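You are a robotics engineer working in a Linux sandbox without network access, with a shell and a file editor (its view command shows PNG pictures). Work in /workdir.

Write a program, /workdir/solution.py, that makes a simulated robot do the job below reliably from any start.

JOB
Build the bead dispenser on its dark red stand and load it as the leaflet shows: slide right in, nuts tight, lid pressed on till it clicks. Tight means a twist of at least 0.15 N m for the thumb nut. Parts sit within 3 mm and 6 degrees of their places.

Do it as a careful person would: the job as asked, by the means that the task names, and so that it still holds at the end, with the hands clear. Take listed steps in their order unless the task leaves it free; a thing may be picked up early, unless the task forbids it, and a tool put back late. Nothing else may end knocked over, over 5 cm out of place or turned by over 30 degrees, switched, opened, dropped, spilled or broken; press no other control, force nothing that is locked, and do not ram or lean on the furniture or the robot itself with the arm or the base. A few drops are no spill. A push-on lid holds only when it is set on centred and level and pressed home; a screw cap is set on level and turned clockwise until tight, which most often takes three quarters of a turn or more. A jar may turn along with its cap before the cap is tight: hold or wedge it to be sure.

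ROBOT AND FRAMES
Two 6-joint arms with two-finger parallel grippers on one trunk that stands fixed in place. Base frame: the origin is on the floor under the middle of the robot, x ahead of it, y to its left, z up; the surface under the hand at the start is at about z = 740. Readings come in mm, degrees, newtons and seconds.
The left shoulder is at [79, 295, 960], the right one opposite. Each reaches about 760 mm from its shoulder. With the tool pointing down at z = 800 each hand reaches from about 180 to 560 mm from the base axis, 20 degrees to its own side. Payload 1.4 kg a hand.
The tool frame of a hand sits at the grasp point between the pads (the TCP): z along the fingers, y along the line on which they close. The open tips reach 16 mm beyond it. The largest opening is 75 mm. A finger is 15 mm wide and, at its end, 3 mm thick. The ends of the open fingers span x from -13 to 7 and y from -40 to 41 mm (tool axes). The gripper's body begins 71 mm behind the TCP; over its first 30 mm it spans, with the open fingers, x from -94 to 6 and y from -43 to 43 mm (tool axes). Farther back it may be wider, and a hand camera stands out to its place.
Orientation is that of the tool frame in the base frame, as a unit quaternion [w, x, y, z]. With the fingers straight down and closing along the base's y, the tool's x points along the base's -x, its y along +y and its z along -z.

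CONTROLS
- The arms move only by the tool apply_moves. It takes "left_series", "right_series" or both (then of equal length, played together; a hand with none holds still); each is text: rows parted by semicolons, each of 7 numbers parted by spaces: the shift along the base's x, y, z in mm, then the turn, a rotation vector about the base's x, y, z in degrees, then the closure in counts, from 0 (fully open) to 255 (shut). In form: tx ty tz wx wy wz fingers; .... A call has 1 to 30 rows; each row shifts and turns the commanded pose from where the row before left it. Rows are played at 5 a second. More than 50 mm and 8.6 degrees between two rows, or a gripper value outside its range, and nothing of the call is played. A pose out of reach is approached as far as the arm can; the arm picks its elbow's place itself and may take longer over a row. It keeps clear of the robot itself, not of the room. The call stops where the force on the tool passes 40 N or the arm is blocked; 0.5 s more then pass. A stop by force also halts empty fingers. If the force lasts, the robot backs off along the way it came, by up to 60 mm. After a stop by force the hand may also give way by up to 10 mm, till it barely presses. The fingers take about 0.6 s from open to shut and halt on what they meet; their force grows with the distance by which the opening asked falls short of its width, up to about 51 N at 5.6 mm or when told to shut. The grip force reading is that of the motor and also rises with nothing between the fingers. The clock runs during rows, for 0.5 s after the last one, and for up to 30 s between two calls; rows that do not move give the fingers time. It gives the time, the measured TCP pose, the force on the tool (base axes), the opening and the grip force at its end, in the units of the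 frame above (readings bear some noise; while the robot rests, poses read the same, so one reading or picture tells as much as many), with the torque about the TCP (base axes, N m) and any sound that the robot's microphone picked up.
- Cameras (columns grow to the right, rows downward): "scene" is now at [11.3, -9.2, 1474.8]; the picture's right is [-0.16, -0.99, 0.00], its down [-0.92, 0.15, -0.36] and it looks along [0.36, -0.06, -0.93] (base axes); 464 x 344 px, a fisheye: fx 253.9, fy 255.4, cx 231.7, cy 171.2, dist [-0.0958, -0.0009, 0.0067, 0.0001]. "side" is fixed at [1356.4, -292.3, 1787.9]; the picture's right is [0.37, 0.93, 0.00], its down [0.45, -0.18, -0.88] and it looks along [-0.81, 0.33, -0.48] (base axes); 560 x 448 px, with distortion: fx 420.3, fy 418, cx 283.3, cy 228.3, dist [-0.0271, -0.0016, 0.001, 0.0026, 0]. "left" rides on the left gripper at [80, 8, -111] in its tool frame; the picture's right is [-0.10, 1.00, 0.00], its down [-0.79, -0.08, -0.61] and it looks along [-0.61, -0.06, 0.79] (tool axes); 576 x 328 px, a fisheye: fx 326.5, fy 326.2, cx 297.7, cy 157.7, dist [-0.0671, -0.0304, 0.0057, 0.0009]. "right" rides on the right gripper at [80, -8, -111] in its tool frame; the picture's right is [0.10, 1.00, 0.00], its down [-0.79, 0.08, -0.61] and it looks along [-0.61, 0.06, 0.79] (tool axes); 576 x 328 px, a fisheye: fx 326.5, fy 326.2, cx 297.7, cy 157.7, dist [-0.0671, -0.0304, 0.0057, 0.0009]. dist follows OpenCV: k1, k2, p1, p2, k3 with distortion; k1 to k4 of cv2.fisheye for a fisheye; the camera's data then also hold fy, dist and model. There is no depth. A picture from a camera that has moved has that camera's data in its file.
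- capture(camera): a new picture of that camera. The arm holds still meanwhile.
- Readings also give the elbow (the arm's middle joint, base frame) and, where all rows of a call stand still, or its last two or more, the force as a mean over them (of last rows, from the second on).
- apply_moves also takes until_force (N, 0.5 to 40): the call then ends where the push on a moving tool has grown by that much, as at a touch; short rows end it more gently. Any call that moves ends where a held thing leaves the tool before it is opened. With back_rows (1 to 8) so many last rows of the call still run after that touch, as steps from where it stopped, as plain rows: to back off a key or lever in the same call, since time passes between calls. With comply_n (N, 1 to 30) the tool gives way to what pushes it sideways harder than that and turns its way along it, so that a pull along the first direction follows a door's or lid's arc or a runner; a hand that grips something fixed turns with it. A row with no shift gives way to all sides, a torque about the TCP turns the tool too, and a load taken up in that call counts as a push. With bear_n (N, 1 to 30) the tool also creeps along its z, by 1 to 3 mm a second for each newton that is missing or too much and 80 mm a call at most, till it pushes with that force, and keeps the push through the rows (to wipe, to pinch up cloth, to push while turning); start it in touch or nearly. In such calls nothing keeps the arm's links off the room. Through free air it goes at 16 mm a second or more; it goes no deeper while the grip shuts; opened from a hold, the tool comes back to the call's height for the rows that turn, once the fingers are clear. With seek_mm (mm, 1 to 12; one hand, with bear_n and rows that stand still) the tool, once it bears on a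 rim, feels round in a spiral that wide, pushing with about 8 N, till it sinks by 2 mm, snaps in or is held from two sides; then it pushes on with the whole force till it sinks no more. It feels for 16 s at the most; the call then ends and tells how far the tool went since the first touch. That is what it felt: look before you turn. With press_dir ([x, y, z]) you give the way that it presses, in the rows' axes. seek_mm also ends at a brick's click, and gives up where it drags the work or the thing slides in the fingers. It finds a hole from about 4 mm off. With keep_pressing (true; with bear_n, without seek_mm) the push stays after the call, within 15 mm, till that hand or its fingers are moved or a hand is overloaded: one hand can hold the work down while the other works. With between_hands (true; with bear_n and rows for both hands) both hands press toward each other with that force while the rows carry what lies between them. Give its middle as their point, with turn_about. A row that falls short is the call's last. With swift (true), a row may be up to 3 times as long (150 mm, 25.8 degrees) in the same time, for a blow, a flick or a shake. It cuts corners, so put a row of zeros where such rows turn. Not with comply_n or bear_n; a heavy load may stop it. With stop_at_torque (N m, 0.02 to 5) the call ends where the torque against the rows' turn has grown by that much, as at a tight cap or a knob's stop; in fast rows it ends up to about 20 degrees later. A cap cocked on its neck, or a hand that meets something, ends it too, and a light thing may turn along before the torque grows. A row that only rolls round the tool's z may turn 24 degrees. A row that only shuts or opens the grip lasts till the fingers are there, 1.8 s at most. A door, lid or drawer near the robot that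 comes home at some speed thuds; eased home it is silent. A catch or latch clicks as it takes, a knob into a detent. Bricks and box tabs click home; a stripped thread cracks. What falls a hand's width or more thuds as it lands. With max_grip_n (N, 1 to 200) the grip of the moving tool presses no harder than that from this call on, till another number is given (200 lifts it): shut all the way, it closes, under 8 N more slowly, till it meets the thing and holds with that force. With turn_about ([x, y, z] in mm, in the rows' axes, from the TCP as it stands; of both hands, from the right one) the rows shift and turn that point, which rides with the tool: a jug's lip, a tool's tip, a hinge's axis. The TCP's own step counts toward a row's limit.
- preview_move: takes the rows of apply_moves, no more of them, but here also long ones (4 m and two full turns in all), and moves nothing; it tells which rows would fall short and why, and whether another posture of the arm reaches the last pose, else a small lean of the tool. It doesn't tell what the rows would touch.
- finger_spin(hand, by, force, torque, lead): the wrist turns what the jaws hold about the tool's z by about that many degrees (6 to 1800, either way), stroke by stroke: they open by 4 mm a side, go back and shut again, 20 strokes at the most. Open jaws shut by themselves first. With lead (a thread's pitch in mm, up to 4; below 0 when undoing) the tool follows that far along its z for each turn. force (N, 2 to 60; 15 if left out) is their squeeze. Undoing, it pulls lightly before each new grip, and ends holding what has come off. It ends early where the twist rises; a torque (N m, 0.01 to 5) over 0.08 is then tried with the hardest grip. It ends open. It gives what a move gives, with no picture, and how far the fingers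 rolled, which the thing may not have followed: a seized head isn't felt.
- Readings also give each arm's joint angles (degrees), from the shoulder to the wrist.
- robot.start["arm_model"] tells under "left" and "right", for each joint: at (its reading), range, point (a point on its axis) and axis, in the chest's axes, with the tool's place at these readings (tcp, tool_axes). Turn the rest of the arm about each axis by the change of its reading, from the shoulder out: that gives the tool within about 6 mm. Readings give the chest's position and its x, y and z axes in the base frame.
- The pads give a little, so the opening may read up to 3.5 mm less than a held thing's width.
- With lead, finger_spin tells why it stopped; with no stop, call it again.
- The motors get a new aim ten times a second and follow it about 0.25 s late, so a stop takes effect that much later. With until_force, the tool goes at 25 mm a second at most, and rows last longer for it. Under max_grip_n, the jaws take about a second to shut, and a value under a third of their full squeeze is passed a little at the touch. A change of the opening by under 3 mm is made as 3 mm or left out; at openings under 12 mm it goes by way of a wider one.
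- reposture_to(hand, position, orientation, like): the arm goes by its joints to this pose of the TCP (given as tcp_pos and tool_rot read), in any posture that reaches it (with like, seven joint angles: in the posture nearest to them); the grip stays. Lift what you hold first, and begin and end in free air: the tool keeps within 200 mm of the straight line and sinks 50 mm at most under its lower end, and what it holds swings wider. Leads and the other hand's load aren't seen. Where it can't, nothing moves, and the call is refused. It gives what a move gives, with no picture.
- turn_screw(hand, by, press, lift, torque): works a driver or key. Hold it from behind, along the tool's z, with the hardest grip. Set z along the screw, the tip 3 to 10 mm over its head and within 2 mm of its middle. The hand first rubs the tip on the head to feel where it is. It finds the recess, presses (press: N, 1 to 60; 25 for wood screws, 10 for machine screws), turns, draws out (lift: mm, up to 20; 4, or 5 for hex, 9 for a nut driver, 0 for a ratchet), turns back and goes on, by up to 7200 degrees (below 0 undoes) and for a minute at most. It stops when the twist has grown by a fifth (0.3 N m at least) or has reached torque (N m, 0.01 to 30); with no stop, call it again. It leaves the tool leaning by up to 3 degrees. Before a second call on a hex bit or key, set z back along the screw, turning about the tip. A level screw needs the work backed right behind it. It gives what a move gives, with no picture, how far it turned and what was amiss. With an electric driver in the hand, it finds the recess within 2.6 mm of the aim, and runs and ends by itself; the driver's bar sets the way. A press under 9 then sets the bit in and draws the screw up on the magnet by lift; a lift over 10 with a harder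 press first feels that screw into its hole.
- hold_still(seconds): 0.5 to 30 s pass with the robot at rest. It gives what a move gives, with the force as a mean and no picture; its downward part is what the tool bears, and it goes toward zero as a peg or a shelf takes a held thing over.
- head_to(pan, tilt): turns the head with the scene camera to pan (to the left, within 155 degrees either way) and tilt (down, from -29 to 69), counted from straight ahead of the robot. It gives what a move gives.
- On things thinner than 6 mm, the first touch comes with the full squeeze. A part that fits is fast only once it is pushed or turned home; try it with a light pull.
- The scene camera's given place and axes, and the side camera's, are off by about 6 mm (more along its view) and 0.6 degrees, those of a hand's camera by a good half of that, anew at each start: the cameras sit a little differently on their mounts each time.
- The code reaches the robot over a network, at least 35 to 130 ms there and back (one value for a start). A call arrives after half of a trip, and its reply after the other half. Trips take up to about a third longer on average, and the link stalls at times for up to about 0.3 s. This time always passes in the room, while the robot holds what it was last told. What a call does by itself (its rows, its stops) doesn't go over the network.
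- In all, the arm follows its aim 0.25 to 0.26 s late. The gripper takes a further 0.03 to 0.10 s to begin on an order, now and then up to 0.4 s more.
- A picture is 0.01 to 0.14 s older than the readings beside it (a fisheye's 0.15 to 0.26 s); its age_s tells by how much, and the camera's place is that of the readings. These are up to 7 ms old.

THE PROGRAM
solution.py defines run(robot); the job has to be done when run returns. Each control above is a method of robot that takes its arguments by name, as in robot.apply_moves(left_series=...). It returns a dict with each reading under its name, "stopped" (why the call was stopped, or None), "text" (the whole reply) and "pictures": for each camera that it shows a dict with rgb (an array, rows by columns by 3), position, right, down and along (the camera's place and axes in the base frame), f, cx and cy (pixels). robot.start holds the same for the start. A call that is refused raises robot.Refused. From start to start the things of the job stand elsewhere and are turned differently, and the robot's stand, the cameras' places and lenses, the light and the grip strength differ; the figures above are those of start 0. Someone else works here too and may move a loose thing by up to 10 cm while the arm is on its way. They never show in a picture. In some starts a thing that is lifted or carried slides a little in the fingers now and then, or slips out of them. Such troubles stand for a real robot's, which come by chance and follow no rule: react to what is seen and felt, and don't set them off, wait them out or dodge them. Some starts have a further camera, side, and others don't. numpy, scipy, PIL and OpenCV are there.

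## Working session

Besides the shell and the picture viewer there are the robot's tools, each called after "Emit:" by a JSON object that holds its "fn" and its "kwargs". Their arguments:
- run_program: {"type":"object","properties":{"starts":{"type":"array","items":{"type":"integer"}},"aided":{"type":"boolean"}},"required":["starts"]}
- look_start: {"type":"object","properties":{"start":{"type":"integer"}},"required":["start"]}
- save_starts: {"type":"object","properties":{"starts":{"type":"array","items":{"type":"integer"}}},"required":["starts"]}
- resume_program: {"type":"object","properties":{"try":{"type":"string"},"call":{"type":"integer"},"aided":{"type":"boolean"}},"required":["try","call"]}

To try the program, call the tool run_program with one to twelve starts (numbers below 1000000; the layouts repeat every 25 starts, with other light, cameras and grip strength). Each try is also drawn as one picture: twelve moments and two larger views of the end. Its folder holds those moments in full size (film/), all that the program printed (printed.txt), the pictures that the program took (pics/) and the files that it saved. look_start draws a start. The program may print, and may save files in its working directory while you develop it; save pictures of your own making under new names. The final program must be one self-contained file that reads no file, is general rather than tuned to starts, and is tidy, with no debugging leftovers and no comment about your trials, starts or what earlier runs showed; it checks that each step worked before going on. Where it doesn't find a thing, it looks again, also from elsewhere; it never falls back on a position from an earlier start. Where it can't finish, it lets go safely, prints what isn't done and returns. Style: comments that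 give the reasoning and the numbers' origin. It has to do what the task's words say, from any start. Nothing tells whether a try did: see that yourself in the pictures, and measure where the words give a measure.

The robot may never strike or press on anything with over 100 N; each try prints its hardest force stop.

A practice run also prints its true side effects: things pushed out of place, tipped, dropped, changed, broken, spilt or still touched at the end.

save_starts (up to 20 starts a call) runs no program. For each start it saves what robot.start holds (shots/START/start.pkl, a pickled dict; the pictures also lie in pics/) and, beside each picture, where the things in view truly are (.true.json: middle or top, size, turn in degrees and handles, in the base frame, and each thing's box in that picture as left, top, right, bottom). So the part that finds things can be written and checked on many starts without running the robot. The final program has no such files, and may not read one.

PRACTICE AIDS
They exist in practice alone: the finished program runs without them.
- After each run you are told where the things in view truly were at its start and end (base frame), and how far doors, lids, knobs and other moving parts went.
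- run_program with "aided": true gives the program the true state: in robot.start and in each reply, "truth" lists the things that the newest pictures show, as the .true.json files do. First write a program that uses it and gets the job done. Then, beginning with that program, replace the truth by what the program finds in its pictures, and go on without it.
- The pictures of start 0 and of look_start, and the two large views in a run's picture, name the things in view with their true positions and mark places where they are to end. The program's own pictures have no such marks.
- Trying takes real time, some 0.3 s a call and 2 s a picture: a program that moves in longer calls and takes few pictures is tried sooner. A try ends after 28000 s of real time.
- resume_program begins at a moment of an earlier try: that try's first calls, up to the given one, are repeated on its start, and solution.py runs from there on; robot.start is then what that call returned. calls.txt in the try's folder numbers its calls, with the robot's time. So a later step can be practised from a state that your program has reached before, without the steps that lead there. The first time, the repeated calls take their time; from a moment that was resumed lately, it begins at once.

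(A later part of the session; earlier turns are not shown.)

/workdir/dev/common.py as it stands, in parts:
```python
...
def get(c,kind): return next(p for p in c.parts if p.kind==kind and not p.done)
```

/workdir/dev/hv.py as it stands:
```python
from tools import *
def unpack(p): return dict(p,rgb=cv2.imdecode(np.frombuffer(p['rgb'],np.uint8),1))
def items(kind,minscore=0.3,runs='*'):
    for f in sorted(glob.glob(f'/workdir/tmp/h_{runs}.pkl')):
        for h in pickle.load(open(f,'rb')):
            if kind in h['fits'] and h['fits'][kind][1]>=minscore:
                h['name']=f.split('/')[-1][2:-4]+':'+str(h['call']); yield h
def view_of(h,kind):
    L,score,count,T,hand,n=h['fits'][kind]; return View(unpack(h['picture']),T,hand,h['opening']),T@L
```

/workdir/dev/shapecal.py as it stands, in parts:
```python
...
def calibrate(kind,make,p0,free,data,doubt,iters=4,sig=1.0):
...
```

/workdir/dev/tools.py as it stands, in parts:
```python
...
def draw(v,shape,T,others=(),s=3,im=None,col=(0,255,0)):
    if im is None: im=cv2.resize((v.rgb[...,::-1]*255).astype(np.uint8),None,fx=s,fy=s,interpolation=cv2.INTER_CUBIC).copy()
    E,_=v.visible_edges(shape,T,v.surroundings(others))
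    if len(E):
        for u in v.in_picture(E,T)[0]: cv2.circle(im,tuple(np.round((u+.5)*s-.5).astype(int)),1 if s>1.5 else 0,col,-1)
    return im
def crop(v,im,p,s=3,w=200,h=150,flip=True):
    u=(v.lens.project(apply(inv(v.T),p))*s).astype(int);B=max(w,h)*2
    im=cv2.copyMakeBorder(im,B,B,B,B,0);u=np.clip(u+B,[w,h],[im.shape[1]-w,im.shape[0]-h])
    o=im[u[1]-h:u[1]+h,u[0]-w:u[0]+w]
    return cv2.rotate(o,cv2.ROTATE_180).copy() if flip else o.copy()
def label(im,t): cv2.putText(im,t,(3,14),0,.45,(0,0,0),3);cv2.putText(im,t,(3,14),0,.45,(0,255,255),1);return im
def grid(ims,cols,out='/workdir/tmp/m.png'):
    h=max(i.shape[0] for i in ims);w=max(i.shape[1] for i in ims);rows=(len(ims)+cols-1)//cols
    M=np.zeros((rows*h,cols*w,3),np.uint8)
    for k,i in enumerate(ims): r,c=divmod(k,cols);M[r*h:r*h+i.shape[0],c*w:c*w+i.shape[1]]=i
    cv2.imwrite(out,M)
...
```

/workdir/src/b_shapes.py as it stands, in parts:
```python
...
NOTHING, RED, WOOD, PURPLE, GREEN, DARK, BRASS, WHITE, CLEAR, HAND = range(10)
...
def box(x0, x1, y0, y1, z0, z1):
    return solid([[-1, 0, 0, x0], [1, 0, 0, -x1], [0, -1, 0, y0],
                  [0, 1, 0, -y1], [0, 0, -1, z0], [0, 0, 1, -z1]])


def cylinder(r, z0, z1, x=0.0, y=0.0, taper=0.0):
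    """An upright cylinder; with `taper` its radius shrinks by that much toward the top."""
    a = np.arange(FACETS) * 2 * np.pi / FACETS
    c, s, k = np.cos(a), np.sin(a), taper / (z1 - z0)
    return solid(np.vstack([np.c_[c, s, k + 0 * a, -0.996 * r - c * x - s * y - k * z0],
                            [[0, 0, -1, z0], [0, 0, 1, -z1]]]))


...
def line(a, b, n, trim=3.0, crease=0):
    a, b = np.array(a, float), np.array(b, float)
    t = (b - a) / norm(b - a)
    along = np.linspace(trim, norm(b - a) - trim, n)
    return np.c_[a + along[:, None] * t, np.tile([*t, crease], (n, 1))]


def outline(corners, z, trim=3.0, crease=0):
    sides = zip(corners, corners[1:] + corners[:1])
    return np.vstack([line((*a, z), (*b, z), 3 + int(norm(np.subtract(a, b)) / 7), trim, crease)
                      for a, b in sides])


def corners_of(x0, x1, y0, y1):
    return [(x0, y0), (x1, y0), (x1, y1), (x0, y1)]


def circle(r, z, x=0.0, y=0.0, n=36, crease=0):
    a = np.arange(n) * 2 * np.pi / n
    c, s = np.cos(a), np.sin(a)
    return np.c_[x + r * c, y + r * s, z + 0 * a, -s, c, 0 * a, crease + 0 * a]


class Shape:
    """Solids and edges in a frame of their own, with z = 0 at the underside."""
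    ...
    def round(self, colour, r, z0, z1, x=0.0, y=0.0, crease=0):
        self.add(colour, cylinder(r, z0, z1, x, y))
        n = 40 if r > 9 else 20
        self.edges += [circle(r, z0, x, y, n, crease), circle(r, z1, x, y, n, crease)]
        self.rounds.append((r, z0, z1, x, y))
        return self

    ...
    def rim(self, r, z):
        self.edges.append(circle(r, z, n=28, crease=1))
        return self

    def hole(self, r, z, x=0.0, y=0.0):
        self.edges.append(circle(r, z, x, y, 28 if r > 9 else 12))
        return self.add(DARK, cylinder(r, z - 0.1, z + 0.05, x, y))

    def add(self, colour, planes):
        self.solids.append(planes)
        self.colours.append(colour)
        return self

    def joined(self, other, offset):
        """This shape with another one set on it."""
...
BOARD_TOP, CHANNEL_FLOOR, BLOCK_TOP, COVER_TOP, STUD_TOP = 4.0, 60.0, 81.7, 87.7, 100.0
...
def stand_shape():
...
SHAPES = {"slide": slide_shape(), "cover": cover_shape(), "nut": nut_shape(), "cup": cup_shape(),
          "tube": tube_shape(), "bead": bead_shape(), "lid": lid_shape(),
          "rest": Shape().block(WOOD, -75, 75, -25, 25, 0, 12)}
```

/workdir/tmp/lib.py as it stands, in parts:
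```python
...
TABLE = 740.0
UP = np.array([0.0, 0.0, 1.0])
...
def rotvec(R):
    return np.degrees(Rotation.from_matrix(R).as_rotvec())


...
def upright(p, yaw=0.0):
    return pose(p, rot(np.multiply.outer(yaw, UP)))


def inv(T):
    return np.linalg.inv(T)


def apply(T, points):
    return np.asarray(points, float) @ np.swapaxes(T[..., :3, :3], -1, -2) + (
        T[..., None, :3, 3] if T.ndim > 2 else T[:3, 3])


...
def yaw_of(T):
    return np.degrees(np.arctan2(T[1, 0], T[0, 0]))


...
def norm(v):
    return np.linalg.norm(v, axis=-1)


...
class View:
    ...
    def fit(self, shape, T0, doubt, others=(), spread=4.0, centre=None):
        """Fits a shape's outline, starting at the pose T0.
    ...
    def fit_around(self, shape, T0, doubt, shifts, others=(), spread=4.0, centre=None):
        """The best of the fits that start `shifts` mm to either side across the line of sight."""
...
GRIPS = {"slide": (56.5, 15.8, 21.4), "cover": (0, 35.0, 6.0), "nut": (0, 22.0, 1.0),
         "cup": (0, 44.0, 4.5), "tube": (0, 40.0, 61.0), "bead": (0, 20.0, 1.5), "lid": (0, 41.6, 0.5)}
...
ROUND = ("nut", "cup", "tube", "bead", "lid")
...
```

View /workdir/tmp/m.png

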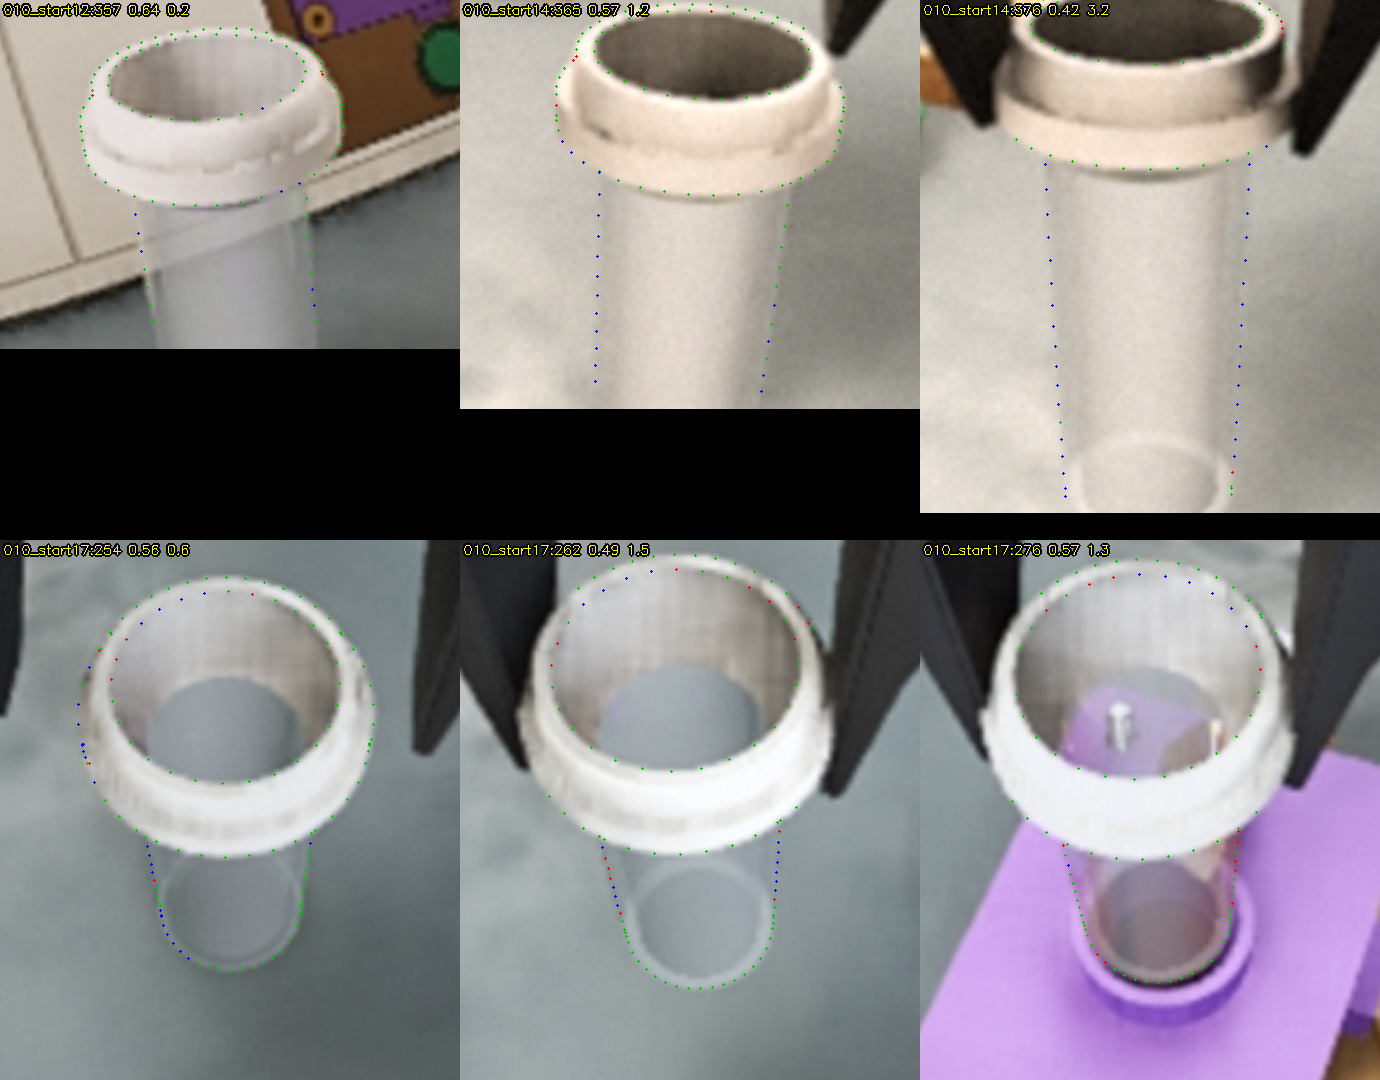

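```bash
cd /workdir && cat > tmp/t4.py <<'E'
import sys; sys.path.insert(0,'/workdir/dev')
from hv import *
TS={14:(505,79.5,-90),17:(413.3,-371.7,-135),12:(505,129.5,-90),13:(505,181,-90),6:(555,129.5,-90)}
NAME={'nut':'thumb nut','tube':'dispenser tube','lid':'dispenser lid','cup':'catch cup','cover':'dispenser cover','slide':'dispenser slide','bead':'gumball bead'}
HH={'nut':7,'tube':41,'lid':6.5,'cup':9.3,'cover':10.4,'slide':18.5,'bead':10}
base=stand_shape(); s1=base.joined(SHAPES['slide'],(17.2,0,60)); s2=s1.joined(SHAPES['cover'],(0,0,BLOCK_TOP))
for kind in sys.argv[1:]:
  for h in items(kind,0.0):
    if 'stand' not in h['fits'] or h['fits']['stand'][2]<30 or not h['truth']: continue
    n=int(h['name'].split('start')[1].split(':')[0]); S=upright([*TS[n][:2],TABLE],TS[n][2])
    v,T=view_of(h,kind); Ls=h['fits']['stand'][0]; St=v.T@Ls; P=inv(St)@T
    tt=[t for t in h['truth'] if t['name']==NAME[kind] and t['foot_top_z'][0]>748 and t['tilt']<8]
    if not tt: continue
    c=min((apply(inv(S),t['centre']) for t in tt),key=lambda c:norm(c-P[:3,3]))
    if norm(c[:2])>100 or norm(c-P[:3,3]-[0,0,HH[kind]])>15 or c[2]<20 or h['opening']>GRIPS[kind][1]+2: continue
    sh={'slide':base,'cover':s1}.get(kind,s2)
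    # put the held part at its true place as a start, then fit both freely
    T0=St@upright(c-[0,0,HH[kind]],yaw_of(P)); 
    fs=v.fit(sh,St,[3,3,3,1,1,1],[(SHAPES[kind],T0)],3,T0[:3,3])
    fp=v.fit_around(SHAPES[kind],T0,[5,5,5,1.,1.,.01 if kind in ROUND else 1],(-2,0,2),[(sh,fs.T)],3)
    P=inv(fs.T)@fp.T; e=apply(P,[0,0,HH[kind]])-c; los=apply(inv(fs.T),fp.T[:3,3])-apply(inv(fs.T),v.T[:3,3]); los/=norm(los); side=np.cross(los,UP); side/=norm(side)
    lw=fs.T[:3,:3]@los
    print(kind,h['name'][2:],f'elev {np.degrees(-np.arcsin(los[2])):.0f} stand {fs.score:.2f}/{fs.count} part {fp.score:.2f}/{fp.count} los {e@los:5.1f} side {e@side:5.1f} up {e@np.cross(side,los):5.1f}  sd part {np.sqrt(lw@fp.cov[:3,:3]@lw):.1f} stand {np.sqrt(lw@fs.cov[:3,:3]@lw):.1f} tilt',rotvec(P[:3,:3])[:2].round(1))
E
python3 tmp/t4.py nut lid tube cup cover slide
```

```text
nut 9_start14:87 elev 35 stand 0.59/117 part 0.86/56 los   2.3 side   0.4 up  -0.2  sd part 1.4 stand 0.5 tilt [-0.7  0.5]
nut 9_start14:90 elev 35 stand 0.61/115 part 0.86/56 los   2.7 side   0.2 up  -0.6  sd part 1.4 stand 0.5 tilt [-0.5  0.4]
nut 9_start14:96 elev 35 stand 0.65/114 part 0.85/56 los   2.6 side  -0.1 up  -0.1  sd part 1.4 stand 0.4 tilt [-0.6  0.3]
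nut 9_start17:97 elev 59 stand 0.93/86 part 0.53/48 los   4.2 side   1.0 up   0.8  sd part 1.3 stand 0.5 tilt [-0.3  0.3]
nut 9_start17:104 elev 59 stand 0.95/83 part 0.56/48 los   4.8 side   0.7 up   0.6  sd part 1.3 stand 0.5 tilt [-0.2  0.4]
nut 9_start17:106 elev 59 stand 0.94/83 part 0.54/48 los   4.6 side   0.7 up   0.6  sd part 1.3 stand 0.5 tilt [-0.3  0.4]
nut 0_start12:98 elev 39 stand 0.79/111 part 0.89/53 los   4.5 side   0.9 up   0.7  sd part 1.4 stand 0.5 tilt [-0.9  0.7]
nut 0_start12:103 elev 39 stand 0.84/113 part 0.89/54 los   4.1 side   0.3 up   1.1  sd part 1.4 stand 0.4 tilt [-0.8  0.5]
nut 0_start12:106 elev 39 stand 0.80/114 part 0.90/54 los   4.0 side   0.4 up   0.6  sd part 1.4 stand 0.4 tilt [-0.5  0.3]
nut 0_start12:218 elev 56 stand 0.94/123 part 0.63/52 los   3.4 side  -1.6 up   0.5  sd part 1.3 stand 0.3 tilt [-0.1  0. ]
nut 0_start12:221 elev 56 stand 0.95/124 part 0.61/52 los   3.8 side  -1.4 up   1.1  sd part 1.3 stand 0.3 tilt [-0.2  0.1]
nut 0_start12:226 elev 56 stand 0.93/124 part 0.61/51 los   3.5 side  -1.3 up   0.7  sd part 1.3 stand 0.3 tilt [-0.2  0. ]
nut 0_start14:116 elev 35 stand 0.77/117 part 0.85/56 los   1.4 side  -0.6 up  -0.2  sd part 1.4 stand 0.4 tilt [-0.9  0.3]
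nut 0_start14:119 elev 35 stand 0.74/114 part 0.85/56 los   1.2 side  -0.5 up   0.0  sd part 1.4 stand 0.4 tilt [-0.9  0.4]
nut 0_start14:121 elev 35 stand 0.76/114 part 0.87/56 los   1.4 side  -0.8 up   0.3  sd part 1.4 stand 0.4 tilt [-0.6  0.4]
nut 0_start14:199 elev 58 stand 0.95/112 part 0.66/52 los   3.9 side  -0.9 up   0.5  sd part 1.2 stand 0.4 tilt [-0.2  0.3]
nut 0_start14:207 elev 58 stand 0.96/107 part 0.64/52 los   4.4 side  -0.8 up   0.6  sd part 1.2 stand 0.4 tilt [-0.1  0.4]
nut 0_start14:214 elev 58 stand 0.95/112 part 0.70/52 los   4.2 side  -0.1 up   0.7  sd part 1.2 stand 0.4 tilt [-0.1  0.5]
nut 0_start17:100 elev 59 stand 0.96/80 part 0.55/48 los   5.2 side   1.0 up   1.2  sd part 1.3 stand 0.5 tilt [-0.3  0.4]
nut 0_start17:106 elev 59 stand 0.99/80 part 0.51/48 los   5.1 side   0.8 up   1.1  sd part 1.3 stand 0.4 tilt [-0.2  0.4]
nut 0_start17:109 elev 59 stand 0.97/79 part 0.56/48 los   5.0 side   1.1 up   1.1  sd part 1.2 stand 0.5 tilt [-0.1  0.4]
nut 0_start17:163 elev 58 stand 0.83/125 part 0.65/48 los   3.2 side   0.7 up   1.8  sd part 1.3 stand 0.4 tilt [-0.2  0.3]
nut 0_start17:171 elev 58 stand 0.84/120 part 0.71/48 los   2.8 side   1.2 up   1.1  sd part 1.3 stand 0.4 tilt [-0.1  0.1]
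nut 0_start17:174 elev 58 stand 0.87/119 part 0.69/48 los   3.7 side   0.9 up   1.4  sd part 1.2 stand 0.4 tilt [-0.1  0.2]
lid 0_start12:515 elev 34 stand 0.80/140 part 0.84/45 los   4.9 side  -1.0 up   0.8  sd part 1.0 stand 0.7 tilt [-0.3 -0.2]
lid 0_start12:522 elev 34 stand 0.80/151 part 0.83/44 los   5.0 side  -0.9 up   0.5  sd part 1.0 stand 0.6 tilt [-0.2 -0. ]
lid 0_start12:527 elev 34 stand 0.79/148 part 0.84/44 los   5.2 side  -1.3 up   0.3  sd part 1.0 stand 0.6 tilt [-0.2  0.1]
lid 0_start17:402 elev 57 stand 0.74/163 part 0.76/46 los   2.3 side  -0.6 up  -0.7  sd part 0.9 stand 0.5 tilt [-0.1  0. ]
lid 0_start17:409 elev 57 stand 0.75/156 part 0.78/45 los   3.0 side   0.1 up  -0.4  sd part 0.9 stand 0.5 tilt [-0.1  0.1]
tube 0_start14:387 elev 48 stand 0.34/38 part 0.38/98 los  -0.6 side   0.9 up  -0.2  sd part 1.0 stand 2.8 tilt [-1.4 -0. ]
tube 0_start14:395 elev 47 stand 0.32/41 part 0.37/100 los   0.2 side   1.6 up   1.0  sd part 1.2 stand 2.8 tilt [-1.1  0.2]
tube 0_start14:403 elev 48 stand 0.62/47 part 0.40/100 los   0.6 side   0.7 up   2.1  sd part 1.1 stand 2.5 tilt [-1.8  0.1]
tube 0_start17:270 elev 67 stand 0.95/75 part 0.67/98 los   1.8 side   0.7 up   0.7  sd part 0.5 stand 0.6 tilt [ 0.6 -1.4]
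tube 0_start17:273 elev 68 stand 0.95/75 part 0.64/98 los   1.5 side  -0.3 up   0.8  sd part 0.5 stand 0.6 tilt [ 0.3 -0.7]
tube 0_start17:276 elev 68 stand 0.94/73 part 0.65/97 los   1.4 side   0.0 up   0.2  sd part 0.5 stand 0.6 tilt [-0.3 -0.3]
cup 0_start12:333 elev 34 stand 0.96/73 part 0.78/63 los  -0.5 side   0.6 up   1.7  sd part 0.7 stand 0.5 tilt [0.2 0.2]
cup 0_start12:338 elev 34 stand 1.00/70 part 0.79/63 los  -0.2 side   0.7 up   0.9  sd part 0.7 stand 0.5 tilt [ 0.  -0.2]
cup 0_start12:342 elev 34 stand 1.00/73 part 0.80/63 los  -0.1 side   0.4 up   1.1  sd part 0.7 stand 0.5 tilt [ 0.1 -0.2]
cup 0_start17:230 elev 59 stand 0.83/105 part 0.76/42 los   0.0 side  -0.4 up  -0.1  sd part 0.9 stand 0.1 tilt [0.1 0.2]
cup 0_start17:233 elev 59 stand 0.87/105 part 0.75/42 los  -0.5 side  -1.1 up   0.6  sd part 0.9 stand 0.1 tilt [-0.1  0. ]
cup 0_start17:241 elev 59 stand 0.88/105 part 0.76/41 los  -0.0 side  -0.4 up  -0.3  sd part 0.9 stand 0.1 tilt [-0.1 -0. ]
cover 7_start6:75 elev 38 stand 0.94/33 part 0.85/100 los   2.4 side   0.3 up   0.0  sd part 0.3 stand 2.2 tilt [-0.4  0.8]
cover 7_start6:80 elev 37 stand 0.92/41 part 0.86/100 los   0.1 side   0.1 up   0.5  sd part 0.3 stand 1.2 tilt [0.7 0.7]
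cover 7_start6:85 elev 37 stand 0.92/44 part 0.87/100 los  -0.2 side   0.0 up   0.4  sd part 0.3 stand 1.1 tilt [0.4 0.5]
cover 9_start14:63 elev 46 stand 0.61/32 part 0.75/90 los   1.2 side  -2.0 up  -2.5  sd part 0.3 stand 1.6 tilt [-0.1  0.1]
cover 9_start14:65 elev 46 stand 0.64/32 part 0.77/90 los   2.5 side  -2.4 up  -2.6  sd part 0.3 stand 1.5 tilt [-0.1 -0.1]
cover 9_start17:64 elev 37 stand 0.38/40 part 0.88/99 los  -1.2 side   0.3 up  -0.2  sd part 0.3 stand 1.2 tilt [-0.5 -0.2]
cover 9_start17:72 elev 37 stand 0.38/39 part 0.86/99 los  -1.6 side  -0.3 up  -0.0  sd part 0.3 stand 1.2 tilt [-0. -0.]
cover 0_start14:74 elev 46 stand 0.69/40 part 0.77/90 los   1.7 side   0.4 up  -1.3  sd part 0.3 stand 1.8 tilt [0.4 0.3]
cover 0_start14:82 elev 47 stand 0.68/36 part 0.79/90 los   1.6 side   0.3 up  -1.3  sd part 0.3 stand 1.8 tilt [-0.1  0.2]
cover 0_start17:71 elev 37 stand 0.34/43 part 0.89/100 los  -1.2 side   0.5 up  -0.3  sd part 0.3 stand 1.1 tilt [-0.2 -0.1]
slide 9_start13:40 elev 49 stand 0.98/97 part 0.77/31 los   2.3 side   0.3 up   0.4  sd part 1.7 stand 0.5 tilt [-0.3  0.1]
slide 9_start13:46 elev 49 stand 0.99/95 part 0.81/32 los   2.8 side   0.2 up  -0.2  sd part 1.6 stand 0.4 tilt [-0.4  0.2]
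slide 9_start17:39 elev 48 stand 0.94/86 part 0.89/28 los   0.1 side  -0.0 up  -0.6  sd part 0.9 stand 0.5 tilt [ 0.  -0.1]
slide 0_start12:37 elev 48 stand 0.97/89 part 0.83/36 los   0.3 side   0.4 up  -0.6  sd part 0.8 stand 0.5 tilt [ 0.  -0.2]
slide 0_start12:39 elev 48 stand 0.97/89 part 0.83/36 los   0.0 side   0.2 up  -0.3  sd part 0.8 stand 0.5 tilt [-0.  -0.2]
slide 0_start17:36 elev 48 stand 0.96/85 part 0.90/30 los   0.2 side  -0.2 up  -0.1  sd part 0.9 stand 0.5 tilt [ 0.  -0.3]
slide 0_start17:40 elev 48 stand 0.94/86 part 0.97/29 los  -0.0 side   0.3 up  -0.6  sd part 0.9 stand 0.5 tilt [ 0.1 -0. ]
```

```bash
cd /workdir && cat > tmp/t5.py <<'E'
import sys; sys.path.insert(0,'/workdir/dev')
from shapecal import *
base=stand_shape(); n2=len(base.solids)+len(SHAPES['slide'].solids)+len(SHAPES['cover'].solids)
def asm(cx,cy,c0,c1,sr,sz,si,hr,st,sx,sy,kx,kr,k0,k1,ks,sl,bx,by,rx,ry,rr,rz,b0,b1,bw):
    s=Shape(); s.add(WOOD,box(-bw,bw,b0,b1,0,4)); s.edges.append(outline(corners_of(-bw,bw,b0,b1),4,4)[:,:])
    s.add(RED,box(-bx,bx,-by,by,4,c0)); C=corners_of(-bx,bx,-by,by)
    s.edges+=[np.vstack([line((*a,z),(*b,z),14,4) for a,b in zip(C,C[1:]+C[:1])]) for z in (4,c0-.2)]+[line((*c,4),(*c,81),14,4) for c in C]
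    s.add(PURPLE,box(20.5,47.5,-53,-30,4,30))
    s.add(PURPLE,box(-cx,cx,-cy,cy,c0,c1)); C=corners_of(-cx,cx,-cy,cy)
    s.edges+=[np.vstack([line((*a,z),(*b,z),14,8) for a,b in zip(C,C[1:]+C[:1])]) for z in (c0,c1)]
    s.round(PURPLE,sr,c1,sz).hole(si,sz).rim(sr-.01,sz)
    for k in (1,-1): s.round(WHITE,3,c1,st,k*sx,k*sy)
    s.add(WOOD,box(0,sl,-16.9,16.9,60,81.4)); C=corners_of(60,sl,-16.9,16.9)
    s.edges+=[np.vstack([line((*a,z),(*b,z),5,3) for a,b in zip(C[:3],C[1:])]) for z in (60,81.4)]
    s.round(PURPLE,kr,k0,k1,kx).add(PURPLE,cylinder(5,81.4,97,kx))
    s.edges.append(circle(rr,rz,rx,ry,crease=1))
    return s
p0=dict(cx=58,cy=40,c0=81.7,c1=87.7,sr=17.5,sz=102.4,si=14.1,hr=3.2,st=98.5,sx=45,sy=28,kx=73.5,kr=7.9,k0=87,k1=95.5,ks=0,sl=84.3,bx=59.8,by=39.8,rx=34,ry=-76,rr=25,rz=8,b0=-107.8,b1=49.8,bw=75)
data=[]
for h in items('stand',.6):
    L,sc,cnt,T,hand,n=h['fits']['stand']
    if n==n2 and cnt>90 and (h['opening']>28 and not any(k in h['fits'] and h['fits'][k][1]>.3 and h['opening']<GRIPS[k][1]+2 for k in GRIPS) or h['opening']<23): data.append(view_of(h,'stand'))
data=data[::max(1,len(data)//45)]; print(len(data))
p=calibrate('asm',asm,p0,['cx','cy','c0','c1','sr','sz','si','st','sx','sy','kx','kr','k0','k1','sl','rx','ry','rr','rz'],data,[4,4,4,2,2,2],4)
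sh=asm(**p); ims=[]
for v,T in data[2::len(data)//4][:4]:
    f=v.fit(sh,T,[3,3,3,1,1,1],(),3); ims.append(label(crop(v,draw(v,sh,f.T,s=2.2),apply(f.T,[0,-15,80]),2.2,370,240),f'{f.score:.2f}'))
grid(ims,2)
E
python3 tmp/t5.py
```

```text
73
asm 0 score [0.6  0.72 0.8 ] {'cx': 58.06, 'cy': 40.04, 'c0': 81.68, 'c1': 87.66, 'sr': 17.62, 'sz': 102.34, 'si': 14.15, 'st': 98.29, 'sx': 45.12, 'sy': 27.91, 'kx': 73.94, 'kr': 7.78, 'k0': 87.32, 'k1': 95.65, 'sl': 85.05, 'rx': 33.8, 'ry': -75.81, 'rr': 24.93, 'rz': 8.06} 
asm 1 score [0.64 0.74 0.82] {'cx': 58.1, 'cy': 40.06, 'c0': 81.69, 'c1': 87.63, 'sr': 17.69, 'sz': 102.31, 'si': 14.17, 'st': 98.14, 'sx': 45.16, 'sy': 27.83, 'kx': 74.05, 'kr': 7.76, 'k0': 87.48, 'k1': 95.77, 'sl': 85.24, 'rx': 33.6, 'ry': -75.65, 'rr': 24.84, 'rz': 8.16} 
asm 2 score [0.66 0.75 0.83] {'cx': 58.14, 'cy': 40.08, 'c0': 81.7, 'c1': 87.61, 'sr': 17.74, 'sz': 102.3, 'si': 14.18, 'st': 98.01, 'sx': 45.18, 'sy': 27.75, 'kx': 74.1, 'kr': 7.76, 'k0': 87.55, 'k1': 95.84, 'sl': 85.33, 'rx': 33.4, 'ry': -75.54, 'rr': 24.74, 'rz': 8.3} 
asm 3 score [0.67 0.75 0.84] {'cx': 58.16, 'cy': 40.09, 'c0': 81.72, 'c1': 87.59, 'sr': 17.78, 'sz': 102.28, 'si': 14.19, 'st': 97.89, 'sx': 45.19, 'sy': 27.69, 'kx': 74.13, 'kr': 7.76, 'k0': 87.58, 'k1': 95.87, 'sl': 85.36, 'rx': 33.24, 'ry': -75.48, 'rr': 24.66, 'rz': 8.41} [0.02 0.02 0.04 0.04 0.02 0.04 0.01 0.05 0.02 0.02 0.04 0.02 0.07 0.06 0.07 0.06 0.04 0.03 0.07]
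```

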